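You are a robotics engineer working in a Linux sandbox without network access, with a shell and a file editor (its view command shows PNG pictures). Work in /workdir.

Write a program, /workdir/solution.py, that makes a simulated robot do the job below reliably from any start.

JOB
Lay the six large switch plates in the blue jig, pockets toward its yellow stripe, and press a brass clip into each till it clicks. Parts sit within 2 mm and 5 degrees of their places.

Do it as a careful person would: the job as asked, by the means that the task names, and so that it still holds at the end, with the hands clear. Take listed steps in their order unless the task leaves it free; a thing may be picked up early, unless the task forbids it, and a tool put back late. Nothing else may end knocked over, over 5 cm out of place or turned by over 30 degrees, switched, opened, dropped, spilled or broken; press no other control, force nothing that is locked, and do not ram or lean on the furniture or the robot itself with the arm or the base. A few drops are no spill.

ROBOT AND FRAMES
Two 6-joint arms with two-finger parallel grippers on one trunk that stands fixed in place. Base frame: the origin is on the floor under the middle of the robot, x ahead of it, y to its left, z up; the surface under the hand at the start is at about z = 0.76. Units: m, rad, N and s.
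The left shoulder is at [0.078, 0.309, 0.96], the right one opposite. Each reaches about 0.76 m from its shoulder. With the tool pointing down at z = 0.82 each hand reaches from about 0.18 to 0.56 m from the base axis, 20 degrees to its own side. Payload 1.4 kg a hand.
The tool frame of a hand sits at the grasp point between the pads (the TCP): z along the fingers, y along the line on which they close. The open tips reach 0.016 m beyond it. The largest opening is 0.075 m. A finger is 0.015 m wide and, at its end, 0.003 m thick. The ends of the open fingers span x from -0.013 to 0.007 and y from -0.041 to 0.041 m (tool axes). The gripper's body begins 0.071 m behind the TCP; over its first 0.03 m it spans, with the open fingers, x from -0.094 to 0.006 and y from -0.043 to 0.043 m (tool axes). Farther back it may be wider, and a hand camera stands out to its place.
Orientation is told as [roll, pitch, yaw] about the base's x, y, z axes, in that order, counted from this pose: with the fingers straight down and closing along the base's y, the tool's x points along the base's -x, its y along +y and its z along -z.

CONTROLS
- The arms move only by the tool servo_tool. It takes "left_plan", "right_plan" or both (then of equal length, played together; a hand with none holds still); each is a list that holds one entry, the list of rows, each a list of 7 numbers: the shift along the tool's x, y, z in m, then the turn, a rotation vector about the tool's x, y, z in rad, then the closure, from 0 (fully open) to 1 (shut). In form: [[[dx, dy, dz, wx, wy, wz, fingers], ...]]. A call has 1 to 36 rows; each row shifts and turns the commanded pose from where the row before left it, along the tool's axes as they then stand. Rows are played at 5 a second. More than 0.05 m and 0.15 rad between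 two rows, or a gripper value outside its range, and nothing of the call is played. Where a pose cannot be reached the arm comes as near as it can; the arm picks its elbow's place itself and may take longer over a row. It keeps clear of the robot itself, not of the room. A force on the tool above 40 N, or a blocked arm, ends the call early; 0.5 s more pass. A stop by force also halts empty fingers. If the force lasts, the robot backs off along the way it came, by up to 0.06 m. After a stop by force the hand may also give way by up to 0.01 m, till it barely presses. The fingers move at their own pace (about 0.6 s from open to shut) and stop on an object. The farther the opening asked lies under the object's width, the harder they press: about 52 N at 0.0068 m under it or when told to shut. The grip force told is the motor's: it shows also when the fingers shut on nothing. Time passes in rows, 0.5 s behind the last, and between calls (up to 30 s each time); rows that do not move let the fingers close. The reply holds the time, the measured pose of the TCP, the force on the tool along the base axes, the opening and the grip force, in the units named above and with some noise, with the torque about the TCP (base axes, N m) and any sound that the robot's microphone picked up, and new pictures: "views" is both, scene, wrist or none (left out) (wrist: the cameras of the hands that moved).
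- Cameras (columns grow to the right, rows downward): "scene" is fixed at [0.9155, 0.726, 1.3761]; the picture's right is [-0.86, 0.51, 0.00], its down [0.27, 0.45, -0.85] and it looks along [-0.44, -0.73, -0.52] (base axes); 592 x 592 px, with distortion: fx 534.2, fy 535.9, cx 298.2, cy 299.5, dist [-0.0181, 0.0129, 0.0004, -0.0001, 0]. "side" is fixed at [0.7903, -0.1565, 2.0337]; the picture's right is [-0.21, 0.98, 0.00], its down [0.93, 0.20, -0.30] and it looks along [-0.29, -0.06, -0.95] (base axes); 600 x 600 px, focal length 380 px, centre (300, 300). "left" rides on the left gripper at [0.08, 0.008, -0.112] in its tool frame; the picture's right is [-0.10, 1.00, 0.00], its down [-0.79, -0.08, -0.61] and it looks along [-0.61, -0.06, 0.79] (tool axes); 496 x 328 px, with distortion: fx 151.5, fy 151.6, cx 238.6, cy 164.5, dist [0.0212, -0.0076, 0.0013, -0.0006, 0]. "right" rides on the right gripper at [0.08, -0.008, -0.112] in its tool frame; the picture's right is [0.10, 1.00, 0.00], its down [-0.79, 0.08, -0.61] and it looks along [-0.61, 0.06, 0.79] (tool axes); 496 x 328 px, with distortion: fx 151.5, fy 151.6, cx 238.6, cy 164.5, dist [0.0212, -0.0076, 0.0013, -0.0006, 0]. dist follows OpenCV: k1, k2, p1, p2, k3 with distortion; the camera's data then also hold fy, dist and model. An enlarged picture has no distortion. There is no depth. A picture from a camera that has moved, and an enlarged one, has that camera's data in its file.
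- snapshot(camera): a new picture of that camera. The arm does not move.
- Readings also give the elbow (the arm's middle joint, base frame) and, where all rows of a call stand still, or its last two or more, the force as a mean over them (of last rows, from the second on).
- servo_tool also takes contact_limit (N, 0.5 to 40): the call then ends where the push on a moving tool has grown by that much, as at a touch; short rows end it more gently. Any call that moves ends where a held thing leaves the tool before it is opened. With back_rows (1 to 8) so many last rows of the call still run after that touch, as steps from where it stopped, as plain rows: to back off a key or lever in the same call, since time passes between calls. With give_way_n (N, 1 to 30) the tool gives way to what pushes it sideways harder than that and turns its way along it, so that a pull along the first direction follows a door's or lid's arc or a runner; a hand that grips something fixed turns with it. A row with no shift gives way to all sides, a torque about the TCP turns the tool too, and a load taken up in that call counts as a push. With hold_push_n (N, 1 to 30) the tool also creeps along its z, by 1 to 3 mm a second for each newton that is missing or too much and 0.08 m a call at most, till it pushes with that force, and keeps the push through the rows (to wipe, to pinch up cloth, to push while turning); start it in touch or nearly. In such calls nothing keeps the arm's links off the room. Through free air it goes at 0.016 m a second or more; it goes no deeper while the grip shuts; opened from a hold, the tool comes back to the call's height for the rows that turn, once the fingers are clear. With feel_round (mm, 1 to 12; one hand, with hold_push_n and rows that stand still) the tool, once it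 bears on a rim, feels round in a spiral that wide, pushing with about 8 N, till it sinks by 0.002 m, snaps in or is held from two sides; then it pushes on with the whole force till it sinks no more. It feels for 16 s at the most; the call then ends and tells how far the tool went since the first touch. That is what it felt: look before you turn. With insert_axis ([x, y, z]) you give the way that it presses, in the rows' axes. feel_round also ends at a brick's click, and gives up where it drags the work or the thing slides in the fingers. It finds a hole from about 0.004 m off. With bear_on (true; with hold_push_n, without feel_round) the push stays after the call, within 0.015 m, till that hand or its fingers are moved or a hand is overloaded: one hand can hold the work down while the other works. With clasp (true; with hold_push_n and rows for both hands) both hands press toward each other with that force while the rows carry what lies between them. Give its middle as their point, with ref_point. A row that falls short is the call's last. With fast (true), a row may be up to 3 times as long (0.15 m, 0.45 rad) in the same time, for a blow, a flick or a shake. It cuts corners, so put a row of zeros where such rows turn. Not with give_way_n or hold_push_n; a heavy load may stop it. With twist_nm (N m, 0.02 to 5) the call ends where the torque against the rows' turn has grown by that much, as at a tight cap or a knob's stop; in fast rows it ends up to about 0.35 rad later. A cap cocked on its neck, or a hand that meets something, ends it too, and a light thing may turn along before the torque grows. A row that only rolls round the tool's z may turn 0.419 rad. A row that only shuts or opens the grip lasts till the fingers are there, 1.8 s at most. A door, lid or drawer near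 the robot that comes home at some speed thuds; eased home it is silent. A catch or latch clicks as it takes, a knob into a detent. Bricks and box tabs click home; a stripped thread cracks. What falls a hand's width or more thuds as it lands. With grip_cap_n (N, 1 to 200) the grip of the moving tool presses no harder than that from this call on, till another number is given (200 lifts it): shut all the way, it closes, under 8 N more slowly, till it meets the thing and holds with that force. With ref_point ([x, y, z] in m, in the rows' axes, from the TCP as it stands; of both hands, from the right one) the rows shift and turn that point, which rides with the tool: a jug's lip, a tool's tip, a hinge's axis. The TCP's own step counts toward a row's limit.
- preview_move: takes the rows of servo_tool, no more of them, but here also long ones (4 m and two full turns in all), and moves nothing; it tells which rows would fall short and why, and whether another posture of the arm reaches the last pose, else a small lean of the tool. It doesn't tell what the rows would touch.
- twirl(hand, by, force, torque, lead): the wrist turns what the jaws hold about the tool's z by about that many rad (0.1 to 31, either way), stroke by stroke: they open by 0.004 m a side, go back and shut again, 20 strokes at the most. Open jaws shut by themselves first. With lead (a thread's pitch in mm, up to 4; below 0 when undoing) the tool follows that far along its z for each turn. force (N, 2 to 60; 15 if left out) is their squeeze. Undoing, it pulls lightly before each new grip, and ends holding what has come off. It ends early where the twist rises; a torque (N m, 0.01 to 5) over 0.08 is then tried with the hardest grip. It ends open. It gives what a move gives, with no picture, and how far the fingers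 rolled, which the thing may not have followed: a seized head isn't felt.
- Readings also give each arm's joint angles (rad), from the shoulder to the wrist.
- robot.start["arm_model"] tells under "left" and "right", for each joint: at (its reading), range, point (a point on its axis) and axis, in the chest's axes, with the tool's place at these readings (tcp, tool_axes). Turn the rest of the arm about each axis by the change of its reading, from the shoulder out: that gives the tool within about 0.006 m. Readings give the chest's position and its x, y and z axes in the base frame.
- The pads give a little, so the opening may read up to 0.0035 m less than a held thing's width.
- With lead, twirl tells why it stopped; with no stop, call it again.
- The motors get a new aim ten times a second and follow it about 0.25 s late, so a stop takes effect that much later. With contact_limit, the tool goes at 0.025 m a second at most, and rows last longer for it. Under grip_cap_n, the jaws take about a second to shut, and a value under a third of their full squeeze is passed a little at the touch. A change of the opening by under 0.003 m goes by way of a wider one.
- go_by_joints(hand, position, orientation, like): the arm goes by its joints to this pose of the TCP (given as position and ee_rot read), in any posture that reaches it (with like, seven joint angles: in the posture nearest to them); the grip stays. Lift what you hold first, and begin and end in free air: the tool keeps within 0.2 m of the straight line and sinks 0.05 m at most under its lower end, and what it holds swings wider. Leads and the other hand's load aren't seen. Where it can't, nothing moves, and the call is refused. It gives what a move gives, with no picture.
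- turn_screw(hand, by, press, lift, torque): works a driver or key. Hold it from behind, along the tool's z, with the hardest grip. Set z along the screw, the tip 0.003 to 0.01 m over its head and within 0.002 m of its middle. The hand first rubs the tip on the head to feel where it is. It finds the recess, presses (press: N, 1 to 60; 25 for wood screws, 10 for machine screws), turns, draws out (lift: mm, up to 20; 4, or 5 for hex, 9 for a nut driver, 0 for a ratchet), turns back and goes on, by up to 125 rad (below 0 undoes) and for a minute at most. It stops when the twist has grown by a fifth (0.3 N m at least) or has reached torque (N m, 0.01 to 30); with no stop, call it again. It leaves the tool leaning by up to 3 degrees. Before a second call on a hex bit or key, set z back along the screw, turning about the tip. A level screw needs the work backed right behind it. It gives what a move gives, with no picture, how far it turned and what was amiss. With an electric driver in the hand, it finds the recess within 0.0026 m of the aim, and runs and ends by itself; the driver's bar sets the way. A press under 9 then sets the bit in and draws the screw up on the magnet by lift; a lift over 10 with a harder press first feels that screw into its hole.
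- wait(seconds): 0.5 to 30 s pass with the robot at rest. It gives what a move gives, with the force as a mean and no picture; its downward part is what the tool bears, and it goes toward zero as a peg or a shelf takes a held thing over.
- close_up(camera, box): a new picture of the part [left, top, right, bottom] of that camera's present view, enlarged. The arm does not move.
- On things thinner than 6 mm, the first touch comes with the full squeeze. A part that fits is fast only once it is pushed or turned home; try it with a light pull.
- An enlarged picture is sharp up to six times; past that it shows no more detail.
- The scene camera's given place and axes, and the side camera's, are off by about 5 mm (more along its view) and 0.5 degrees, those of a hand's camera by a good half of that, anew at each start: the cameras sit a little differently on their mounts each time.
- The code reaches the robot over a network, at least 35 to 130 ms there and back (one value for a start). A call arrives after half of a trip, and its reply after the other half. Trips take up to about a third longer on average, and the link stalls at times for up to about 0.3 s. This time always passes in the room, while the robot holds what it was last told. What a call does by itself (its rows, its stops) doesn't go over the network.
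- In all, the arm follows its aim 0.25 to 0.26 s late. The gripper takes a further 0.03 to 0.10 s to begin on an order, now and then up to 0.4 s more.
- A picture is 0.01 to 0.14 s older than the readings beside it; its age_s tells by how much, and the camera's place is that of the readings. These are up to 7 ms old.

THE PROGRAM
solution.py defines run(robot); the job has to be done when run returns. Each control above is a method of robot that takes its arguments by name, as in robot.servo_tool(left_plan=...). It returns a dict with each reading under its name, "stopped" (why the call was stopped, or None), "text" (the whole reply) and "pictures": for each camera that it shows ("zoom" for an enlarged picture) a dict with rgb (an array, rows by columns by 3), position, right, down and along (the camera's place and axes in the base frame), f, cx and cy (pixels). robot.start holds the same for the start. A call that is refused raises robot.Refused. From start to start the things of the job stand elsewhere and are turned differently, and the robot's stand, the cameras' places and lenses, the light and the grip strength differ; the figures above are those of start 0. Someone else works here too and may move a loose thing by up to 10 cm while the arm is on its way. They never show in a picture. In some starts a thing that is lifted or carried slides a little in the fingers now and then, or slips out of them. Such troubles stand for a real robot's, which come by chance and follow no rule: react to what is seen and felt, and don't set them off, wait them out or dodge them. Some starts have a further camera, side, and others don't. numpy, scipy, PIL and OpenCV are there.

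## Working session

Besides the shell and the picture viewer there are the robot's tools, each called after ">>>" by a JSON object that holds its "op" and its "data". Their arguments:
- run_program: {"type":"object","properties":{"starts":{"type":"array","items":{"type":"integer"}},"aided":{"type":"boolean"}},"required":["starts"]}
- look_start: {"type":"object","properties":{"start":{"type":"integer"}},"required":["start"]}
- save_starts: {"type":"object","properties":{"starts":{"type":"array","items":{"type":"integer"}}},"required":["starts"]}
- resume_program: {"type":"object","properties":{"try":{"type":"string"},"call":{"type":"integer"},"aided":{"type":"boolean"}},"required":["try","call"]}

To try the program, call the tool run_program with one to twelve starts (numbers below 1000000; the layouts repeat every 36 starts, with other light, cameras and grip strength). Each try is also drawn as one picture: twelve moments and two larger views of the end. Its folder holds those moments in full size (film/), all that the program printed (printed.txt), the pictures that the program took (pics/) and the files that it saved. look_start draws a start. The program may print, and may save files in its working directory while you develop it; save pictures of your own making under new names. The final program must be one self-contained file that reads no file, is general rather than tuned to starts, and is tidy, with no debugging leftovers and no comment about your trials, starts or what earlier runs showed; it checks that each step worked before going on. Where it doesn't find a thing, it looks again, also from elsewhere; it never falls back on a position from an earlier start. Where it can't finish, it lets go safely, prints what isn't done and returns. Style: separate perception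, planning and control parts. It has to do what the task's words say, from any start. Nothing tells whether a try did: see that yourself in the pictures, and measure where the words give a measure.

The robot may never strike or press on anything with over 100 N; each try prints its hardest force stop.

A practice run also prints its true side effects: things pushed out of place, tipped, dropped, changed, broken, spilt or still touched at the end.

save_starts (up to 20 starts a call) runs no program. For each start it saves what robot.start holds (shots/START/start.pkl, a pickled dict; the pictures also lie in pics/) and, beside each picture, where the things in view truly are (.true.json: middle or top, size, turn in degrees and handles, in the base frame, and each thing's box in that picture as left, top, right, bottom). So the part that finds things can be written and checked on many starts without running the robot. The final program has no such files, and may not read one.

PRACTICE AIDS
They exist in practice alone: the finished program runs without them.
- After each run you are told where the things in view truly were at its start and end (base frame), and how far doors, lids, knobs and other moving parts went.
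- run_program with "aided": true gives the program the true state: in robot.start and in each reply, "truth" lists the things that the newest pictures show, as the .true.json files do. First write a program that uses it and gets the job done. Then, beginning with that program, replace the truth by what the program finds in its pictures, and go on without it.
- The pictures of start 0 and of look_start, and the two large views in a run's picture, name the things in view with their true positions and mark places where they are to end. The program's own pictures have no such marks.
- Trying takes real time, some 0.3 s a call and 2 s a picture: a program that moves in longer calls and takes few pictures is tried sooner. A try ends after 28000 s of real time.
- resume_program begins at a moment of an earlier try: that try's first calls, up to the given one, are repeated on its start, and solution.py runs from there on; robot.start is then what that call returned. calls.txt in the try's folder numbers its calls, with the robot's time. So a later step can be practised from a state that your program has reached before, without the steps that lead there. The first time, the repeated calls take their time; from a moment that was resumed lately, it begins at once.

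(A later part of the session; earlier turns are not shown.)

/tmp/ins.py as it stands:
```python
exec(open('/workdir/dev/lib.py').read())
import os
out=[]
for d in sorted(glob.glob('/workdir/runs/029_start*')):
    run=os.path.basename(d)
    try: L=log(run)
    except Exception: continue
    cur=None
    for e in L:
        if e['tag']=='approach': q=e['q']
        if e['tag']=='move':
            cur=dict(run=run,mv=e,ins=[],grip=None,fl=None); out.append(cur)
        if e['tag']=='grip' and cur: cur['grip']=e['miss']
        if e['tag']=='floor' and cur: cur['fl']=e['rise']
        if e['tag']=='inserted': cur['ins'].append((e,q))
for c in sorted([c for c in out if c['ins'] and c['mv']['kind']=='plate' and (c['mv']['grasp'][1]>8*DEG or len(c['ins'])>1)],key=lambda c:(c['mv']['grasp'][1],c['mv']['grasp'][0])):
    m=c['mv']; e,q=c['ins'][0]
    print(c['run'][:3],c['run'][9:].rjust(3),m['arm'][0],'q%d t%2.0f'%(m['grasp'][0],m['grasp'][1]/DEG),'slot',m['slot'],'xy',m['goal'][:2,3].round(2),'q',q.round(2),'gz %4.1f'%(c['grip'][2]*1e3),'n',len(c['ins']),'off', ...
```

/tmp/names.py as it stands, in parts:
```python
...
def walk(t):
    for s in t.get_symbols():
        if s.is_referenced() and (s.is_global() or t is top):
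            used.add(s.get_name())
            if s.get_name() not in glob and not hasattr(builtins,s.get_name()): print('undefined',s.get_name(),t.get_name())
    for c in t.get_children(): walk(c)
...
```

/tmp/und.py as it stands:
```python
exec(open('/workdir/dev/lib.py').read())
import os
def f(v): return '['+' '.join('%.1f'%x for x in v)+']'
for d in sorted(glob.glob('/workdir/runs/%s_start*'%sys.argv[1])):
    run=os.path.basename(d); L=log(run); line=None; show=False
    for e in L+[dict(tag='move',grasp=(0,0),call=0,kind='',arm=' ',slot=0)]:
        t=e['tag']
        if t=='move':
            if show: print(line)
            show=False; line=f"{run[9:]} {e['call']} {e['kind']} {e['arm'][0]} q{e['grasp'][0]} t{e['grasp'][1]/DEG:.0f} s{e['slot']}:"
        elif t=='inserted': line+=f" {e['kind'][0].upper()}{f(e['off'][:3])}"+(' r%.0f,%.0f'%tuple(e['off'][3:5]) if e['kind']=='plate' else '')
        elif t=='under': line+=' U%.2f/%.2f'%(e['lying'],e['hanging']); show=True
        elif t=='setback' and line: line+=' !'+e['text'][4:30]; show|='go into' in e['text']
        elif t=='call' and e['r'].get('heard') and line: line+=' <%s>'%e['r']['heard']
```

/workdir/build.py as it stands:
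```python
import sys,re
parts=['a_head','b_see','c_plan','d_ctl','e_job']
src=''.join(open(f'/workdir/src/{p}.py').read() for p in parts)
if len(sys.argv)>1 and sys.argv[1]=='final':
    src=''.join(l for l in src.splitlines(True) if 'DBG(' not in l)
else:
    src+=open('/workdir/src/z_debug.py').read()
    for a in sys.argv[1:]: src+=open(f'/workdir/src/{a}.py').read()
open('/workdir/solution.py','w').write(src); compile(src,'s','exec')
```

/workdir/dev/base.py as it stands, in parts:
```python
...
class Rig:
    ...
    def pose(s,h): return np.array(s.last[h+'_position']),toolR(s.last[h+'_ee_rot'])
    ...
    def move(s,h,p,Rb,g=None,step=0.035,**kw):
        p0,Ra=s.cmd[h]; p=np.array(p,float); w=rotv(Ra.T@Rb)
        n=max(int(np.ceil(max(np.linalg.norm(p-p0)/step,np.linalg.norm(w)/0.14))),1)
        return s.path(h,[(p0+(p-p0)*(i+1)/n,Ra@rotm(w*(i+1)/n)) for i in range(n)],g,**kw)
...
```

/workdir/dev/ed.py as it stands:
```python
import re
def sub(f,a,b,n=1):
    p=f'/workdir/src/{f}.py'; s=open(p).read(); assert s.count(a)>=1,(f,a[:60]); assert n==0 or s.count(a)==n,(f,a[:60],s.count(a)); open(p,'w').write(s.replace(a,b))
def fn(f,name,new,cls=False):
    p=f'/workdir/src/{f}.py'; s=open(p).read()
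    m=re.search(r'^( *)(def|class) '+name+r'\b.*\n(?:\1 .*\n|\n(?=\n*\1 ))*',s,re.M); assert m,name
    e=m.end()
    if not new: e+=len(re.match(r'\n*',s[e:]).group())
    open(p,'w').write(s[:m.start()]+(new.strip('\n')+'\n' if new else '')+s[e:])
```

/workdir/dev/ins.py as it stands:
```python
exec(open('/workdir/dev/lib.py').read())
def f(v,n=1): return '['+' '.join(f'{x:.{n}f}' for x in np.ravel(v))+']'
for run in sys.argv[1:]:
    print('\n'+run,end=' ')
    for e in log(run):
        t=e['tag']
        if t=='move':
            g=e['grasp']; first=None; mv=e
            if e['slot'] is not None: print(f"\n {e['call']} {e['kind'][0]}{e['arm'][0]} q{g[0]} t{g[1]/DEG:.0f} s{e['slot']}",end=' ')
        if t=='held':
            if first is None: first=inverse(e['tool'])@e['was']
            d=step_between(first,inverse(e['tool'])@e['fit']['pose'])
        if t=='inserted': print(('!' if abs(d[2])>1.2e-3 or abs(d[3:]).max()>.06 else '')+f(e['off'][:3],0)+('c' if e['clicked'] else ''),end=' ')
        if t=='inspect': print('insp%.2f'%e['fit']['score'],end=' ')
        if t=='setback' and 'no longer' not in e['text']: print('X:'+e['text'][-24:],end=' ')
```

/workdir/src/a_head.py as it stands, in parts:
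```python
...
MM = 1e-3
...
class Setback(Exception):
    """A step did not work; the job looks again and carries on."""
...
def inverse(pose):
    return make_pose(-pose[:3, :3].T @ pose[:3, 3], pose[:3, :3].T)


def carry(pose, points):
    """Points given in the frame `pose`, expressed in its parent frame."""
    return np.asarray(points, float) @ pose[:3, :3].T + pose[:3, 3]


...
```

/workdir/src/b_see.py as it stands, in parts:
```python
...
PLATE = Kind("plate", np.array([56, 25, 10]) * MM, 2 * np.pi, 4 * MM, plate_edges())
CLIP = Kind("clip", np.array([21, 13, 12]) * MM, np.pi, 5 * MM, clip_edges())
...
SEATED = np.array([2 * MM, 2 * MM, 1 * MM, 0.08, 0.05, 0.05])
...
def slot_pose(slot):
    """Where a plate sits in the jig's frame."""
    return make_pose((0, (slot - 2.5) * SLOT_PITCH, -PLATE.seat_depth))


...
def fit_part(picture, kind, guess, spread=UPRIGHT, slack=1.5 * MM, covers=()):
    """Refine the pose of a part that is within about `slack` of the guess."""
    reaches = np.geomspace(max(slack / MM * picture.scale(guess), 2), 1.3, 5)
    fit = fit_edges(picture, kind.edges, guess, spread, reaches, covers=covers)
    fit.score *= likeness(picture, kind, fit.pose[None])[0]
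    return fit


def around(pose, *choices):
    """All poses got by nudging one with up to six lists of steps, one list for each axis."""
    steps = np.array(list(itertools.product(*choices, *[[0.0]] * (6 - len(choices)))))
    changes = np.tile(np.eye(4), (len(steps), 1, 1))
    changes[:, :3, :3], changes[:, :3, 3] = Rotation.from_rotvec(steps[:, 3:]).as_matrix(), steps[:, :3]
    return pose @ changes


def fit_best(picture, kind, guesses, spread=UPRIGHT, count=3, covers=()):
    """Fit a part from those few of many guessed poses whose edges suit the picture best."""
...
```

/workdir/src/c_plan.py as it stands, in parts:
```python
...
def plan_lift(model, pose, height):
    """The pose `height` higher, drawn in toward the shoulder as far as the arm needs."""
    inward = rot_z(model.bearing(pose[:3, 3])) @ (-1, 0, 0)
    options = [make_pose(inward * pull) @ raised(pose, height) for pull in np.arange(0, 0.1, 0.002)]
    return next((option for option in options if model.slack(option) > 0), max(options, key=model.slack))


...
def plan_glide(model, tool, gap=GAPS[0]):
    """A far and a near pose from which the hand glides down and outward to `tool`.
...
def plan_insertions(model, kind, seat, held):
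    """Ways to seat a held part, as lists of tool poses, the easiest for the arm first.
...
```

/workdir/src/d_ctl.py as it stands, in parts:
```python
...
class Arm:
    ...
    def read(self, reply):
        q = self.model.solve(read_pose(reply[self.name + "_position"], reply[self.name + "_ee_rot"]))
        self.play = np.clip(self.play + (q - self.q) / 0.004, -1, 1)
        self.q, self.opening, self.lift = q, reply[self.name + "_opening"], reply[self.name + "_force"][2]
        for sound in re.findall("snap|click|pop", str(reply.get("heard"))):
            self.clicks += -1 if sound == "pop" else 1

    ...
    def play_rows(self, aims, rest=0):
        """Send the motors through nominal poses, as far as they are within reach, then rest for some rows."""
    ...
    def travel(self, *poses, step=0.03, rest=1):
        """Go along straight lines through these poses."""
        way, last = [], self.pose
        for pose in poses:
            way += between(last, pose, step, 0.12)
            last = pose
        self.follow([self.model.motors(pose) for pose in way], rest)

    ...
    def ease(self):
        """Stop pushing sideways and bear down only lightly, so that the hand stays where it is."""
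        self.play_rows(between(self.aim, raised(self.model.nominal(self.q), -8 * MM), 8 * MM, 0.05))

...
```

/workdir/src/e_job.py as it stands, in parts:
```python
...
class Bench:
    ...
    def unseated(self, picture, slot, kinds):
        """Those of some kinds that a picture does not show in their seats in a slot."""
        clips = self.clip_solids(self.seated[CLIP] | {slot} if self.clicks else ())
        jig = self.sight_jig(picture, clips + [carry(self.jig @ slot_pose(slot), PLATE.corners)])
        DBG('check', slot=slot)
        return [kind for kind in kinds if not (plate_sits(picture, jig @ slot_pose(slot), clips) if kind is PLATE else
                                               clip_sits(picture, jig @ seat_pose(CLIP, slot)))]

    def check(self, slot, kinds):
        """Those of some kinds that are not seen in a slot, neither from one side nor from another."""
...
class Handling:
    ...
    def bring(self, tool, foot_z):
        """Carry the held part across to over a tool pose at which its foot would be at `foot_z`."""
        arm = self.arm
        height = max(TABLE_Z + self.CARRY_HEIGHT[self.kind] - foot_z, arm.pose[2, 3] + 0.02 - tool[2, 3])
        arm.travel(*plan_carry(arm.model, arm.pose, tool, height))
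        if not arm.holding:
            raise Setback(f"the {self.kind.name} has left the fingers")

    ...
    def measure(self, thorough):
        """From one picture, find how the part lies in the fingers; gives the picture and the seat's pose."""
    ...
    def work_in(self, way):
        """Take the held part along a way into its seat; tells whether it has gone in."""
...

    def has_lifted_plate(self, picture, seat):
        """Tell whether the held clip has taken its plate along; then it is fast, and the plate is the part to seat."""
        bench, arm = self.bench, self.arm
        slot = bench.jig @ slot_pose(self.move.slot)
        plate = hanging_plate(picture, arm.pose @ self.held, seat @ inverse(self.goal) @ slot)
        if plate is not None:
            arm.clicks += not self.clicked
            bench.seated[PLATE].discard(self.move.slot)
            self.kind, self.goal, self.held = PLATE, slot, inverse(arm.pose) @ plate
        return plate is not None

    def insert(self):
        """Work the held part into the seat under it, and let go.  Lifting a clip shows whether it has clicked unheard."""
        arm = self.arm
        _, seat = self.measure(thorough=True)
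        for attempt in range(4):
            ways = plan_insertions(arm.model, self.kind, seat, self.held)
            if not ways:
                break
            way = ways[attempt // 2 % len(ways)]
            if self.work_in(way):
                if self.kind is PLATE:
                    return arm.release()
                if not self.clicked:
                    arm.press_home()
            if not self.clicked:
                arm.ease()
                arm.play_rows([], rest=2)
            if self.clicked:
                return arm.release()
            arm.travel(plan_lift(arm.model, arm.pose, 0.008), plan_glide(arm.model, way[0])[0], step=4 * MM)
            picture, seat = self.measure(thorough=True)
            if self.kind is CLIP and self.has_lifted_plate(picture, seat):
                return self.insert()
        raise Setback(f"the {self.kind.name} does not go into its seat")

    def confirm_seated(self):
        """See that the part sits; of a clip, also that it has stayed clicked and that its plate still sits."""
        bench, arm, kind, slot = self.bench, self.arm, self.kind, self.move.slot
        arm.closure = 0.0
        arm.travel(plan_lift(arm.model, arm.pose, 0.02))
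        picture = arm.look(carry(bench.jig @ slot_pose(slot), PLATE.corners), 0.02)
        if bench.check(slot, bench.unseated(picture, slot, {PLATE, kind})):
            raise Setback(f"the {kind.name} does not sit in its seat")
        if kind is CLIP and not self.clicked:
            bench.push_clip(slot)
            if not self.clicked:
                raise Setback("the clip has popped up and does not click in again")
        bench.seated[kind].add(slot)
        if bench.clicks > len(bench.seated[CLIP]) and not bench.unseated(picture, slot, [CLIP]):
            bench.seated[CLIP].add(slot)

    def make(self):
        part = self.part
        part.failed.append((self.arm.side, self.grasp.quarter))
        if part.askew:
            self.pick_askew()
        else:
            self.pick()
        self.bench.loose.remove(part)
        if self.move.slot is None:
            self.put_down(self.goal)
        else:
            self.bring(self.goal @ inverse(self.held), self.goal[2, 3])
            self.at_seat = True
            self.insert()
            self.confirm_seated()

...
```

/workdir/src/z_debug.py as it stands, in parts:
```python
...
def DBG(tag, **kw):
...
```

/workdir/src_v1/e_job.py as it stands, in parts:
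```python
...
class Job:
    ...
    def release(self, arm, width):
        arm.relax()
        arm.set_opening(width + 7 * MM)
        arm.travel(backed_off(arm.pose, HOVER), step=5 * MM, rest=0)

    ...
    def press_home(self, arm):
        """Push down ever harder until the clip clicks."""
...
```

View /workdir/pics/m.png

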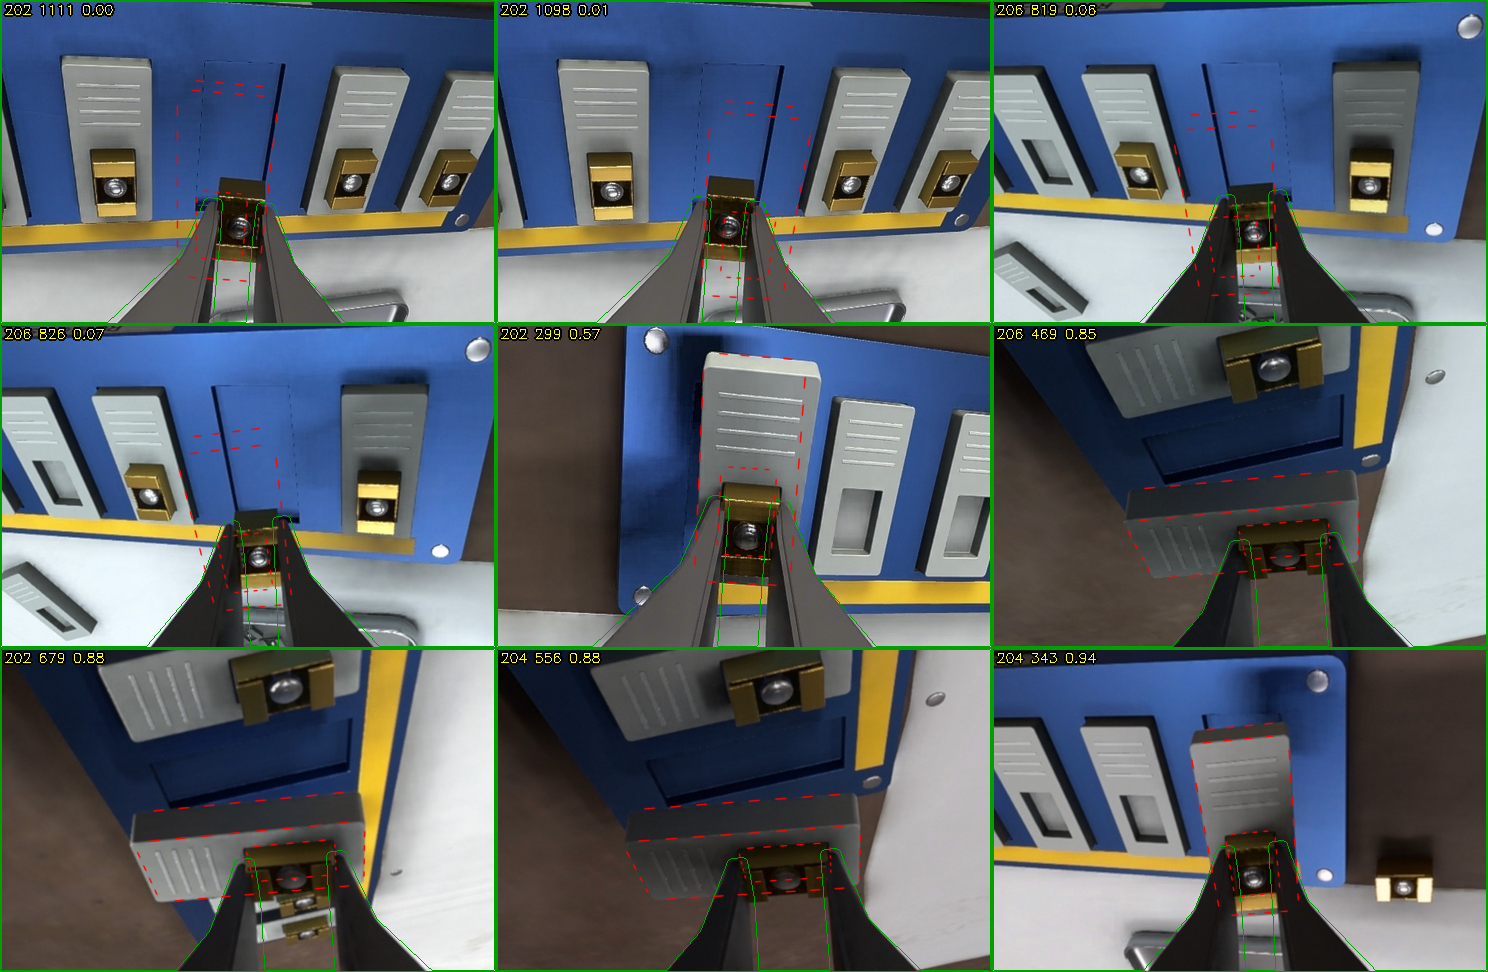

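```bash
cd /workdir && python3 - <<'E'
exec(open('dev/ed.py').read())
fn('b_see','hanging_plate','''
def hanging_plate(picture, slot, lift, clip):
    """The pose of a plate that has followed a held clip's lift out of its slot, or None."""
    covers, steps = [carry(clip, CLIP.corners)], np.arange(-4, 5) * 0.8 * MM
    guesses = around(lift @ slot, steps, steps, (-2 * MM, 0, 2 * MM), [0], (-0.06, 0, 0.06), (-0.025, 0, 0.025))
    hanging = fit_best(picture, PLATE, guesses, SEATED / 2, covers=covers)
    lying = fit_part(picture, PLATE, slot, SEATED, covers=covers)
    DBG('under', lying=lying.score, hanging=hanging.score)
    return hanging.pose if hanging.score > max(lying.score, 0.5) else None
''')
fn('e_job','has_lifted_plate','''
    def lift_out(self, way):
        """Lift the part for another attempt; gives its seat's pose.

        A clip that takes its plate along has clicked in unheard.  The plate is then the part to be seated.
        """
        bench, arm, before = self.bench, self.arm, self.arm.pose
        arm.travel(plan_lift(arm.model, before, 0.008), plan_glide(arm.model, way[0])[0], step=4 * MM)
        picture, seat = self.measure(thorough=True)
        slot, shift = bench.jig @ slot_pose(self.move.slot), seat @ inverse(self.goal)
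        if self.kind is CLIP:
            plate = hanging_plate(picture, shift @ slot, arm.pose @ inverse(before), arm.pose @ self.held)
            if plate is not None:
                arm.clicks += not self.clicked
                bench.seated[PLATE].discard(self.move.slot)
                self.kind, self.goal, self.held = PLATE, slot, inverse(arm.pose) @ plate
        return shift @ self.goal
''')
fn('e_job','insert','''
    def insert(self):
        """Carry the held part to its seat, work it in, and let go."""
        arm = self.arm
        self.bring(self.goal @ inverse(self.held), self.goal[2, 3])
        self.at_seat = True
        _, seat = self.measure(thorough=True)
        for attempt in range(4):
            ways = plan_insertions(arm.model, self.kind, seat, self.held)
            if not ways:
                break
            way = ways[attempt // 2 % len(ways)]
            if self.work_in(way):
                if self.kind is PLATE:
                    return arm.release()
                if not self.clicked:
                    arm.press_home()
            if not self.clicked:
                arm.ease()
                arm.play_rows([], rest=2)
            if self.clicked:
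                return arm.release()
            seat = self.lift_out(way)
        raise Setback(f"the {self.kind.name} does not go into its seat")
''')
sub('e_job','''            self.bring(self.goal @ inverse(self.held), self.goal[2, 3])
            self.at_seat = True
            self.insert()
''','''            self.insert()
''')
sub('e_job','''and not bench.unseated(picture, slot, [CLIP]):''','''and not bench.check(slot, [CLIP]):''')
E
python3 build.py x9 && python3 /tmp/names.py; sed -n '/def lift_out/,/def abandon/p' src/e_job.py
```

```text
unused globals []
stored never read set()
unknown attrs set()
    def lift_out(self, way):
        """Lift the part for another attempt; gives its seat's pose.

        A clip that takes its plate along has clicked in unheard.  The plate is then the part to be seated.
        """
        bench, arm, before = self.bench, self.arm, self.arm.pose
        arm.travel(plan_lift(arm.model, before, 0.008), plan_glide(arm.model, way[0])[0], step=4 * MM)
        picture, seat = self.measure(thorough=True)
        slot, shift = bench.jig @ slot_pose(self.move.slot), seat @ inverse(self.goal)
        if self.kind is CLIP:
            plate = hanging_plate(picture, shift @ slot, arm.pose @ inverse(before), arm.pose @ self.held)
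            if plate is not None:
                arm.clicks += not self.clicked
                bench.seated[PLATE].discard(self.move.slot)
                self.kind, self.goal, self.held = PLATE, slot, inverse(arm.pose) @ plate
        return shift @ self.goal

    def insert(self):
        """Carry the held part to its seat, work it in, and let go."""
        arm = self.arm
        self.bring(self.goal @ inverse(self.held), self.goal[2, 3])
        self.at_seat = True
        _, seat = self.measure(thorough=True)
        for attempt in range(4):
            ways = plan_insertions(arm.model, self.kind, seat, self.held)
            if not ways:
                break
            way = ways[attempt // 2 % len(ways)]
            if self.work_in(way):
                if self.kind is PLATE:
                    return arm.release()
                if not self.clicked:
                    arm.press_home()
            if not self.clicked:
                arm.ease()
                arm.play_rows([], rest=2)
            if self.clicked:
                return arm.release()
            seat = self.lift_out(way)
        raise Setback(f"the {self.kind.name} does not go into its seat")

    def confirm_seated(self):
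        """See that the part sits; of a clip, also that it has stayed clicked and that its plate still sits."""
        bench, arm, kind, slot = self.bench, self.arm, self.kind, self.move.slot
        arm.closure = 0.0
        arm.travel(plan_lift(arm.model, arm.pose, 0.02))
        picture = arm.look(carry(bench.jig @ slot_pose(slot), PLATE.corners), 0.02)
        if bench.check(slot, bench.unseated(picture, slot, {PLATE, kind})):
            raise Setback(f"the {kind.name} does not sit in its seat")
        if kind is CLIP and not self.clicked:
            bench.push_clip(slot)
            if not self.clicked:
                raise Setback("the clip has popped up and does not click in again")
        bench.seated[kind].add(slot)
        if bench.clicks > len(bench.seated[CLIP]) and not bench.check(slot, [CLIP]):
            bench.seated[CLIP].add(slot)

    def make(self):
        part = self.part
        part.failed.append((self.arm.side, self.grasp.quarter))
        if part.askew:
            self.pick_askew()
        else:
            self.pick()
        self.bench.loose.remove(part)
        if self.move.slot is None:
            self.put_down(self.goal)
        else:
            self.insert()
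            self.confirm_seated()

    def abandon(self):
```

>>> {"op": "run_program", "data": {"starts": [202,204,210,211,212,213]}}

```text
start 202: the program ran to its end; ended at 1205 s after 554 calls; force stops 0; side effects: none; picture: runs/031_start202/film.png
truly, at the start (base frame, m): large switch plate middle [0.446, -0.318, 0.765], turned -13.0 degrees; large switch plate middle [0.433, -0.373, 0.765], turned 11.0 degrees; large switch plate middle [0.522, -0.374, 0.765], turned -95.0 degrees; large switch plate middle [0.541, -0.294, 0.765], turned 58.0 degrees; large switch plate middle [0.663, -0.471, 0.765], turned -83.0 degrees; large switch plate middle [0.525, -0.208, 0.765], turned 93.0 degrees; brass contact clip middle [0.321, -0.225, 0.766], turned -95.0 degrees; brass contact clip middle [0.462, 0.154, 0.766], turned 125.0 degrees; brass contact clip middle [0.555, 0.168, 0.766], turned -121.0 degrees; brass contact clip middle [0.548, -0.144, 0.766], turned 92.0 degrees; brass contact clip middle [0.543, 0.245, 0.766], turned -93.0 degrees; brass contact clip middle [0.482, 0.09, 0.766], turned -153.0 degrees; contact clip middle [0.51, -0.058, 0.765], turned 129.0 degrees; contact clip middle [0.527, -0.06, 0.765], turned 106.0 degrees; contact clip middle [0.516, -0.046, 0.765], turned 108.0 degrees; contact clip middle [0.513, -0.03, 0.765], turned -134.0 degrees
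truly, at the end (base frame, m): large switch plate middle [0.395, -0.163, 0.773], turned 0.0 degrees; large switch plate middle [0.395, -0.205, 0.773], turned 0.0 degrees; large switch plate middle [0.395, -0.121, 0.773], turned 0.0 degrees; large switch plate middle [0.395, -0.079, 0.773], turned 0.0 degrees; large switch plate middle [0.395, 0.005, 0.773], turned 0.0 degrees; large switch plate middle [0.395, -0.037, 0.773], turned 0.0 degrees; brass contact clip middle [0.404, -0.205, 0.779], turned -180.0 degrees; brass contact clip middle [0.404, -0.037, 0.779], turned -179.0 degrees; brass contact clip middle [0.405, -0.121, 0.779], turned 180.0 degrees; brass contact clip middle [0.404, -0.163, 0.779], turned -180.0 degrees; brass contact clip middle [0.404, 0.005, 0.779], turned 180.0 degrees; brass contact clip middle [0.405, -0.079, 0.779], turned -180.0 degrees; metal scoop middle [0.56, 0.7, 0.781], turned 175.0 degrees
Setback: the plate does not go into its seat.
All six plates are in the jig with their clips clicked in.
t 1204 calls 554 cpu 72

start 204: the program ran to its end; ended at 1086 s after 519 calls; force stops 0; side effects: none; picture: runs/031_start204/film.png
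truly, at the start (base frame, m): large switch plate middle [0.615, -0.359, 0.765], turned -131.0 degrees; large switch plate middle [0.442, -0.292, 0.765], turned 6.0 degrees; large switch plate middle [0.486, -0.391, 0.765], turned 116.0 degrees; large switch plate middle [0.521, -0.226, 0.765], turned 140.0 degrees; large switch plate middle [0.479, -0.072, 0.765], turned -65.0 degrees; large switch plate middle [0.553, -0.081, 0.765], turned -25.0 degrees; brass contact clip middle [0.627, 0.222, 0.766], turned -67.0 degrees; brass contact clip middle [0.405, 0.192, 0.766], turned 72.0 degrees; brass contact clip middle [0.439, 0.16, 0.766], turned -85.0 degrees; brass contact clip middle [0.579, 0.178, 0.766], turned 11.0 degrees; brass contact clip middle [0.508, 0.251, 0.766], turned -44.0 degrees; brass contact clip middle [0.609, 0.296, 0.766], turned -101.0 degrees; assembled switch plate middle [0.624, -0.258, 0.762], turned 84.0 degrees; assembled switch plate middle [0.63, -0.22, 0.762], turned 85.0 degrees; fitted contact clip middle [0.631, -0.214, 0.763], turned 85.0 degrees; assembled switch plate middle [0.639, -0.183, 0.762], turned 85.0 degrees
truly, at the end (base frame, m): large switch plate middle [0.395, 0.105, 0.773], turned 0.0 degrees; large switch plate middle [0.395, -0.105, 0.773], turned 0.0 degrees; large switch plate middle [0.395, -0.063, 0.773], turned 0.0 degrees; large switch plate middle [0.395, 0.021, 0.773], turned 0.0 degrees; large switch plate middle [0.395, -0.021, 0.773], turned 0.0 degrees; large switch plate middle [0.395, 0.063, 0.773], turned 0.0 degrees; brass contact clip middle [0.405, -0.105, 0.779], turned 180.0 degrees; brass contact clip middle [0.405, 0.105, 0.779], turned 0.0 degrees; brass contact clip middle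 [0.404, 0.063, 0.779], turned -180.0 degrees; brass contact clip middle [0.405, -0.063, 0.779], turned 0.0 degrees; brass contact clip middle [0.404, 0.021, 0.779], turned 0.0 degrees; brass contact clip middle [0.404, -0.021, 0.779], turned -179.0 degrees; press lever middle [0.566, -0.721, 1.047], turned to -0.0 degrees (shut 0.0, open 95.0); microfibre cloth middle [0.307, -0.788, 0.763]
truly, parts that move: press lever turns from 0 (shut) to 95 (open) degrees: -0 at the start, -0 to -0 on the way, -0 at the end; press ram slides from 0 (shut) to 62 (open) mm: -0 at the start, -0 to -0 on the way, -0 at the end; probe arm turns from -48 (shut) to 0 (open) degrees: -48 at the start, -48 to -48 on the way, -48 at the end
All six plates are in the jig with their clips clicked in.
t 1086 calls 519 cpu 63

start 210: the program ran to its end; ended at 1390 s after 632 calls; force stops 0; side effects: none; picture: runs/031_start210/film.png
truly, at the start (base frame, m): large switch plate middle [0.54, -0.363, 0.765], turned 28.0 degrees; large switch plate middle [0.441, -0.26, 0.765], turned 10.0 degrees; large switch plate middle [0.489, -0.487, 0.765], turned -80.0 degrees; large switch plate middle [0.561, -0.144, 0.765], turned -134.0 degrees; large switch plate middle [0.686, -0.393, 0.765], turned 35.0 degrees; large switch plate middle [0.462, -0.122, 0.765], turned 70.0 degrees; brass contact clip middle [0.278, 0.179, 0.766], turned 58.0 degrees; brass contact clip middle [0.261, 0.047, 0.766], turned -152.0 degrees; brass contact clip middle [0.622, 0.318, 0.766], turned -11.0 degrees; brass contact clip middle [0.525, 0.127, 0.766], turned -75.0 degrees; brass contact clip middle [0.564, 0.212, 0.766], turned -177.0 degrees; brass contact clip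 middle [0.522, 0.231, 0.766], turned 127.0 degrees; microfibre cloth middle [0.308, -0.838, 0.763]; press lever middle [0.566, -0.771, 1.047], turned to -0.0 degrees (shut 0.0, open 95.0)
truly, at the end (base frame, m): large switch plate middle [0.395, 0.013, 0.773], turned 0.0 degrees; large switch plate middle [0.395, -0.071, 0.773], turned 0.0 degrees; large switch plate middle [0.395, -0.113, 0.773], turned 0.0 degrees; large switch plate middle [0.395, 0.056, 0.773], turned 0.0 degrees; large switch plate middle [0.395, -0.155, 0.773], turned 0.0 degrees; large switch plate middle [0.395, -0.029, 0.773], turned 0.0 degrees; brass contact clip middle [0.405, -0.113, 0.779], turned -1.0 degrees; brass contact clip middle [0.405, -0.155, 0.779], turned 179.0 degrees; brass contact clip middle [0.405, -0.071, 0.779], turned -1.0 degrees; brass contact clip middle [0.405, -0.029, 0.779], turned 0.0 degrees; brass contact clip middle [0.404, 0.013, 0.779], turned 0.0 degrees; brass contact clip middle [0.404, 0.056, 0.779], turned 180.0 degrees; press lever middle [0.566, -0.771, 1.047], turned to -0.0 degrees (shut 0.0, open 95.0); microfibre cloth middle [0.308, -0.838, 0.763]
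truly, parts that move: press lever turns from 0 (shut) to 95 (open) degrees: -0 at the start, -0 to -0 on the way, -0 at the end
Setback: the plate does not stand free on the table.
Setback: the plate does not go into its seat.
Setback: the plate does not go into its seat.
All six plates are in the jig with their clips clicked in.
t 1390 calls 632 cpu 84

start 211: the program ran to its end; ended at 1279 s after 574 calls; force stops 0; side effects: none; picture: runs/031_start211/film.png
truly, at the start (base frame, m): large switch plate middle [0.517, 0.033, 0.765], turned -119.0 degrees; large switch plate middle [0.439, -0.219, 0.765], turned 14.0 degrees; large switch plate middle [0.463, -0.304, 0.765], turned 59.0 degrees; large switch plate middle [0.614, -0.224, 0.765], turned -78.0 degrees; large switch plate middle [0.564, -0.107, 0.765], turned -140.0 degrees; large switch plate middle [0.603, -0.311, 0.765], turned -150.0 degrees; brass contact clip middle [0.657, 0.435, 0.766], turned -40.0 degrees; brass contact clip middle [0.372, 0.27, 0.766], turned -180.0 degrees; brass contact clip middle [0.445, 0.412, 0.766], turned 0.0 degrees; brass contact clip middle [0.443, -0.092, 0.766], turned 60.0 degrees; brass contact clip middle [0.602, -0.049, 0.766], turned 93.0 degrees; brass contact clip middle [0.551, 0.401, 0.766], turned -13.0 degrees; contact clip middle [0.51, 0.142, 0.765], turned 129.0 degrees; contact clip middle [0.513, 0.17, 0.765], turned -134.0 degrees; contact clip middle [0.516, 0.154, 0.765], turned 108.0 degrees; contact clip middle [0.527, 0.14, 0.765], turned 106.0 degrees
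truly, at the end (base frame, m): large switch plate middle [0.395, 0.205, 0.773], turned 0.0 degrees; large switch plate middle [0.395, -0.005, 0.773], turned 0.0 degrees; large switch plate middle [0.395, 0.037, 0.773], turned 0.0 degrees; large switch plate middle [0.395, 0.121, 0.773], turned 0.0 degrees; large switch plate middle [0.395, 0.163, 0.773], turned 0.0 degrees; large switch plate middle [0.395, 0.079, 0.773], turned 0.0 degrees; brass contact clip middle [0.404, 0.079, 0.779], turned -180.0 degrees; brass contact clip middle [0.404, 0.163, 0.779], turned -180.0 degrees; brass contact clip middle [0.405, 0.205, 0.779], turned 0.0 degrees; brass contact clip middle [0.405, -0.005, 0.779], turned 1.0 degrees; brass contact clip middle [0.404, 0.037, 0.779], turned 180.0 degrees; brass contact clip middle [0.405, 0.121, 0.779], turned 0.0 degrees; microfibre cloth middle [0.307, -0.688, 0.763]; press lever middle [0.566, -0.621, 1.047], turned to -0.0 degrees (shut 0.0, open 95.0); press ram middle [0.63, -0.664, 0.96], slid to -0.0 (shut 0.0, open 0.062)
truly, parts that move: press lever turns from 0 (shut) to 95 (open) degrees: -0 at the start, -0 to -0 on the way, -0 at the end; press ram slides from 0 (shut) to 62 (open) mm: -0 at the start, -0 to -0 on the way, -0 at the end; probe arm turns from -48 (shut) to 0 (open) degrees: -48 at the start, -48 to -48 on the way, -48 at the end
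All six plates are in the jig with their clips clicked in.
t 1279 calls 574 cpu 66

start 212: the program ran to its end; ended at 1138 s after 526 calls; force stops 0; side effects: none; picture: runs/031_start212/film.png
truly, at the start (base frame, m): large switch plate middle [0.554, -0.089, 0.765], turned -63.0 degrees; large switch plate middle [0.429, -0.216, 0.765], turned 18.0 degrees; large switch plate middle [0.46, -0.089, 0.765], turned -96.0 degrees; large switch plate middle [0.519, 0.02, 0.765], turned 86.0 degrees; large switch plate middle [0.591, -0.237, 0.765], turned 66.0 degrees; large switch plate middle [0.581, -0.362, 0.765], turned 107.0 degrees; brass contact clip middle [0.568, 0.084, 0.766], turned -119.0 degrees; brass contact clip middle [0.567, 0.275, 0.766], turned -3.0 degrees; brass contact clip middle [0.608, 0.04, 0.766], turned 159.0 degrees; brass contact clip middle [0.465, 0.024, 0.766], turned -15.0 degrees; brass contact clip middle [0.58, 0.326, 0.766], turned -163.0 degrees; brass contact clip middle [0.467, 0.351, 0.766], turned 53.0 degrees; microfibre cloth middle [0.307, -0.688, 0.763]; contact clip middle [0.51, 0.142, 0.765], turned 129.0 degrees; contact clip middle [0.513, 0.17, 0.765], turned -134.0 degrees; contact clip middle [0.516, 0.154, 0.765], turned 108.0 degrees
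truly, at the end (base frame, m): large switch plate middle [0.395, 0.121, 0.773], turned 0.0 degrees; large switch plate middle [0.395, 0.037, 0.773], turned 0.0 degrees; large switch plate middle [0.395, 0.205, 0.773], turned 0.0 degrees; large switch plate middle [0.395, 0.163, 0.773], turned 0.0 degrees; large switch plate middle [0.395, 0.079, 0.773], turned 0.0 degrees; large switch plate middle [0.395, -0.005, 0.773], turned 0.0 degrees; brass contact clip middle [0.405, 0.079, 0.779], turned 180.0 degrees; brass contact clip middle [0.405, 0.121, 0.779], turned -1.0 degrees; brass contact clip middle [0.405, -0.005, 0.779], turned 180.0 degrees; brass contact clip middle [0.404, 0.037, 0.779], turned 0.0 degrees; brass contact clip middle [0.405, 0.163, 0.779], turned -180.0 degrees; brass contact clip middle [0.405, 0.205, 0.779], turned 0.0 degrees; microfibre cloth middle [0.307, -0.688, 0.763]; press lever middle [0.566, -0.621, 1.047], turned to -0.0 degrees (shut 0.0, open 95.0); press ram middle [0.63, -0.664, 0.96], slid to -0.0 (shut 0.0, open 0.062)
truly, parts that move: press lever turns from 0 (shut) to 95 (open) degrees: -0 at the start, -0 to -0 on the way, -0 at the end; press ram slides from 0 (shut) to 62 (open) mm: -0 at the start, -0 to -0 on the way, -0 at the end; probe arm turns from -48 (shut) to 0 (open) degrees: -48 at the start, -48 to -48 on the way, -48 at the end
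Setback: a clip is no longer where it was.
All six plates are in the jig with their clips clicked in.
t 1138 calls 526 cpu 64

start 213: the program ran to its end; ended at 1016 s after 480 calls; force stops 0; side effects: none; picture: runs/031_start213/film.png
truly, at the start (base frame, m): large switch plate middle [0.517, -0.269, 0.765], turned 104.0 degrees; large switch plate middle [0.438, -0.268, 0.765], turned 28.0 degrees; large switch plate middle [0.555, -0.461, 0.765], turned 77.0 degrees; large switch plate middle [0.483, -0.126, 0.765], turned -63.0 degrees; large switch plate middle [0.493, -0.044, 0.765], turned 141.0 degrees; large switch plate middle [0.617, -0.348, 0.765], turned 115.0 degrees; brass contact clip middle [0.385, 0.297, 0.766], turned -146.0 degrees; brass contact clip middle [0.381, 0.248, 0.766], turned -72.0 degrees; brass contact clip middle [0.482, 0.34, 0.766], turned -165.0 degrees; brass contact clip middle [0.61, 0.061, 0.766], turned -38.0 degrees; brass contact clip middle [0.623, 0.258, 0.766], turned -111.0 degrees; brass contact clip middle [0.502, 0.266, 0.766], turned 83.0 degrees; contact clip middle [0.51, 0.042, 0.765], turned 129.0 degrees; contact clip middle [0.516, 0.054, 0.765], turned 108.0 degrees; contact clip middle [0.513, 0.07, 0.765], turned -134.0 degrees; contact clip middle [0.536, 0.048, 0.765], turned 109.0 degrees
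truly, at the end (base frame, m): large switch plate middle [0.395, 0.063, 0.773], turned 0.0 degrees; large switch plate middle [0.395, -0.105, 0.773], turned 0.0 degrees; large switch plate middle [0.395, -0.063, 0.773], turned 0.0 degrees; large switch plate middle [0.395, 0.105, 0.773], turned 0.0 degrees; large switch plate middle [0.395, 0.021, 0.773], turned 0.0 degrees; large switch plate middle [0.395, -0.021, 0.773], turned 0.0 degrees; brass contact clip middle [0.404, 0.105, 0.779], turned 180.0 degrees; brass contact clip middle [0.404, 0.063, 0.779], turned 180.0 degrees; brass contact clip middle [0.405, 0.021, 0.779], turned 180.0 degrees; brass contact clip middle [0.405, -0.063, 0.779], turned 180.0 degrees; brass contact clip middle [0.405, -0.105, 0.779], turned 180.0 degrees; brass contact clip middle [0.405, -0.021, 0.779], turned 0.0 degrees; press lever middle [0.566, -0.721, 1.047], turned to -0.0 degrees (shut 0.0, open 95.0); microfibre cloth middle [0.307, -0.788, 0.763]
truly, parts that move: press lever turns from 0 (shut) to 95 (open) degrees: -0 at the start, -0 to -0 on the way, -0 at the end; press ram slides from 0 (shut) to 62 (open) mm: -0 at the start, -0 to -0 on the way, -0 at the end; probe arm turns from -48 (shut) to 0 (open) degrees: -48 at the start, -48 to -48 on the way, -48 at the end
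All six plates are in the jig with their clips clicked in.
t 1016 calls 480 cpu 59
```

```bash
cd /workdir && export OMP_NUM_THREADS=1; cp -r src src_v10; python3 /tmp/und.py 031 | cut -c1-260; sed -i 's#runs/029_start#runs/03[01]_start#' /tmp/ins.py; python3 /tmp/ins.py | grep -v " n 1 " | cut -c1-200
```

```text
202 294 clip r q0 t0 s0: <snap> C[-0.4 -0.7 0.4] U0.51/1.00 P[-1.1 -0.8 2.1] r-38,21
202 355 clip l q0 t3 s5: C[0.2 0.2 0.8] <snap> U0.35/1.00 P[-1.1 -0.1 2.6] r47,26
202 392 clip l q2 t12 s4: C[0.1 -0.3 0.6] <snap> U0.31/0.90 P[-1.1 0.3 4.6] r36,35 P[-0.1 -1.6 6.5] r31,-4 P[-0.1 -1.6 6.2] r27,-7 !plate does not go into its
202 502 clip l q3 t21 s2: C[0.1 -0.6 0.2] <snap> U0.02/1.00 P[0.4 0.8 1.9] r30,28
204 307 clip l q0 t0 s5: C[-0.3 0.9 0.3] <snap> U0.45/0.90 P[-1.3 0.6 2.3] r39,37
204 363 clip l q2 t0 s3: C[-0.0 -0.5 0.2] <snap> U0.25/1.00 P[-0.2 -0.2 -0.1] r44,14
204 401 clip l q0 t18 s1: C[1.2 0.3 0.0] <snap> U0.23/0.95 P[-0.4 -0.3 2.6] r43,43
204 468 clip l q3 t21 s0: C[-0.0 -1.8 -0.9] <snap> U0.00/0.90 P[0.2 -0.2 0.4] r24,21
210 313 clip r q0 t0 s0: <snap> C[-0.2 -0.6 0.3] U0.55/1.00 P[-0.8 -0.6 1.1] r-35,22
210 371 clip l q2 t9 s3: C[-0.6 -0.3 -0.2] <snap> U0.24/1.00 P[-1.8 0.6 3.4] r38,35 P[9.3 1.8 6.8] r26,-26 P[-0.8 -3.1 6.1] r25,-1 !plate does not go into its
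210 462 clip l q1 t0 s4: <snap> C[0.5 -0.5 1.0] U0.21/1.00 P[-0.8 -1.2 -1.1] r15,16
210 530 clip l q2 t21 s2: C[1.0 -0.1 1.6] <snap> U0.31/1.00 P[-0.1 0.2 3.2] r41,-16 P[7.0 -3.2 6.7] r30,-38 P[1.2 -4.8 6.7] r26,-34 !plate does not go into its
211 318 clip r q0 t0 s0: C[1.0 -0.6 0.5] <snap> U0.47/0.95 P[-0.8 -0.4 2.1] r-40,31
211 379 clip l q0 t0 s5: <snap> C[-0.2 0.1 0.5] U0.38/0.95 P[-0.5 0.3 1.1] r36,18
211 417 clip l q2 t12 s3: C[-0.9 -0.2 -0.3] <snap> U0.50/1.00 P[-0.5 0.2 1.0] r40,24
211 523 clip l q0 t0 s2: <snap> C[-0.5 0.3 0.4] U0.47/1.00 P[-1.7 0.4 3.0] r35,36
212 278 clip l q0 t0 s5: <snap> C[0.1 0.4 -0.4] U0.40/0.95 P[-1.3 0.1 2.4] r42,30
212 341 clip l q3 t0 s3: <snap> C[0.4 -0.1 -0.7] U0.10/0.92 P[-0.4 -0.6 -0.4] r18,18
212 379 clip l q1 t0 s4: C[0.2 -0.0 1.4] <snap> U0.26/0.92 P[-0.4 1.4 -0.4] r52,16
212 473 clip l q2 t12 s0: C[-0.6 -0.5 0.3] <snap> U0.25/0.99 P[-0.9 0.0 2.4] r43,34
213 253 clip l q0 t0 s4: C[0.8 0.2 -0.0] <snap> U0.35/1.00 P[-1.5 0.1 1.8] r30,21
213 309 clip l q0 t0 s3: C[0.3 0.4 0.5] <snap> U0.41/1.00 P[-1.1 0.2 1.9] r45,24
213 345 clip l q0 t6 s2: C[0.1 1.0 0.8] <snap> U0.25/0.95 P[-0.2 0.5 0.9] r44,20
213 432 clip r q0 t0 s1: <snap> C[-0.3 -0.3 -0.1] U0.38/0.95 P[-1.1 -0.1 2.5] r-35,21
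030 202 r q0 t 0 slot 0 xy [ 0.39 -0.2 ] q [ 0.2   0.57  0.28 -0.95  0.13 -0.13] gz  0.3 n 2 off [ 1.9 -0.8  5.1] [-31.  15.   1.] F 5.4
030 211 r q0 t 0 slot 0 xy [ 0.38 -0.  ] q [ 0.66  0.8  -0.15 -0.85  0.07 -0.69] gz  0.6 n 3 off [-3.6 -0.3  1.1] [-38.  20.   0.] F 1.6
030 211 l q0 t 0 slot 4 xy [0.38 0.16] q [-0.31  0.57  0.26 -0.97 -0.13  0.27] gz -0.0 n 2 off [1.6 0.7 5.3] [32. 11.  3.] F 5.7
030 211 r q0 t 0 slot 0 xy [ 0.38 -0.  ] q [ 0.66  0.8  -0.16 -0.84  0.08 -0.7 ] gz -1.0 n 3 off [-3.   0.1  0.7] [-40.  17.   1.] F 1.4
031 202 r q0 t 0 slot 1 xy [ 0.39 -0.16] q [ 0.31  0.58  0.24 -0.97  0.11 -0.25] gz  0.5 n 2 off [-0.6 -0.5  4.4] [-34.  20.  -2.] F 3.4
031 204 r q0 t 0 slot 0 xy [ 0.4  -0.11] q [ 0.42  0.71  0.03 -0.81  0.11 -0.46] gz -0.2 n 2 off [ 1.1 -0.5  5.5] [-35.  23.  -4.] F 5.0
031 211 r q0 t 0 slot 0 xy [ 0.38 -0.01] q [ 0.66  0.79 -0.13 -0.85  0.08 -0.7 ] gz  0.4 n 2 off [-3.5 -0.3  0.7] [-36.  20.   3.] F 1.9
030 200 r q1 t 0 slot 1 xy [ 0.4  -0.11] q [ 0.59  0.6   0.2  -0.93  0.06  0.94] gz  0.4 n 2 off [ 2.5 -0.1  4.5] [-43.  18. -11.] F 3.5
030 204 r q1 t 0 slot 1 xy [ 0.4  -0.06] q [ 0.65  0.73 -0.02 -0.78  0.07  0.88] gz -0.0 n 2 off [ 2.8 -0.2  4.2] [-41.  12.   3.] F 5.0
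030 200 r q3 t 0 slot 0 xy [ 0.4  -0.16] q [ 0.24  0.46  0.5  -1.07  0.12 -1.84] gz -0.0 n 3 off [ 3.8 -0.3  3.8] [-29.  10.  -8.] F 5.1
030 206 r q0 t12 slot 4 xy [0.39 0.06] q [ 0.8   0.82 -0.2  -0.96 -0.07 -0.82] gz  0.6 n 2 off [-1.5 -4.5  3.8] [-53.  20.  -3.] F 2.9
030 211 l q1 t15 slot 5 xy [0.38 0.21] q [-0.24  0.41  0.49 -0.97  0.11  1.77] gz -0.0 n 3 off [ 0.6  2.6 -0.5] [50. 25.  0.] F 3.1
030 211 r q1 t21 slot 3 xy [0.38 0.12] q [ 0.88  0.88 -0.3  -1.08  0.27  0.6 ] gz  0.3 n 3 off [-2.7 -2.   2.6] [-41.  36.   0.] F 2.2
030 211 r q1 t21 slot 2 xy [0.38 0.08] q [ 0.82  0.76 -0.07 -1.18  0.3   0.64] gz  0.4 n 3 off [-0.3  1.3  0.2] [-19.  15.   3.] F 1.5
031 210 r q1 t21 slot 5 xy [0.39 0.06] q [ 0.75  0.77 -0.07 -1.08  0.32  0.74] gz -0.3 n 2 off [2.8 2.1 3.9] [-25.  13.  -3.] F 3.6
031 211 r q1 t21 slot 3 xy [0.38 0.12] q [ 0.88  0.86 -0.26 -1.11  0.27  0.6 ] gz -0.3 n 3 off [-2.8 -4.4  2. ] [-38.  37.   4.] F 3.4
```

```bash
cd /workdir && python3 build.py final && python3 /tmp/names.py && wc -l solution.py && awk 'length>130' solution.py; grep -n -i "DBG\|debug\|pickle\|open(\|truth\|start [0-9]\|trial\|run [0-9]\|TODO\|sleep" solution.py; grep -n "#" solution.py | grep -v "====="; python3 - <<'E'
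import ast
t=ast.parse(open('/workdir/solution.py').read())
for f in ast.walk(t):
    if isinstance(f,ast.FunctionDef):
        st={n.id for n in ast.walk(f) if isinstance(n,ast.Name) and isinstance(n.ctx,ast.Store)}|{a.arg for a in f.args.args}
        ld={n.id for n in ast.walk(f) if isinstance(n,ast.Name) and isinstance(n.ctx,ast.Load)}
        if st-ld-{'_','self'}: print('unused in',f.name,st-ld-{'_','self'})
names={n.id for n in ast.walk(t) if isinstance(n,ast.Name)}
for n in t.body:
    if isinstance(n,(ast.Import,ast.ImportFrom)):
        for a in n.names:
            if (a.asname or a.name) not in names: print('unused import',a.name)
attrs={n.attr for n in ast.walk(t) if isinstance(n,ast.Attribute)}
print('uncalled',[f.name for f in ast.walk(t) if isinstance(f,ast.FunctionDef) and f.name not in names|attrs and not f.name.startswith('__')])
E
sha1sum solution.py
```

```text
unused globals ['run']
stored never read set()
unknown attrs set()
2293 solution.py
33:# Geometry and the arm model
137:# Sections of a finger along the tool's z: (z, thickness, x of its back edge).
140:# Points on the gripper's body and on its camera, in the tool frame.
164:    # Errors: joint offsets, camera mount, sag per unit of load, backlash, and the base's place.
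236:# Perception
326:# Standard deviations of the pose of a part that stands on the table, lies anyhow, or should be in its seat.
1076:# Planning
1485:# Control of one arm
1507:    # How far friction makes each joint trail its aim.
1668:# The job
1674:    # Views for calibration: place along the jig toward the arm's side, span, tilt, turn, roll.
1679:    # How far to each side of the jig the hands look for parts.
1969:    # How much lower the motors tell resting fingertips to be, and how that changes with a radian of tilt.
uncalled ['run']
67a65eaf614f158541bba176779a4d111b359d4a  solution.py
```

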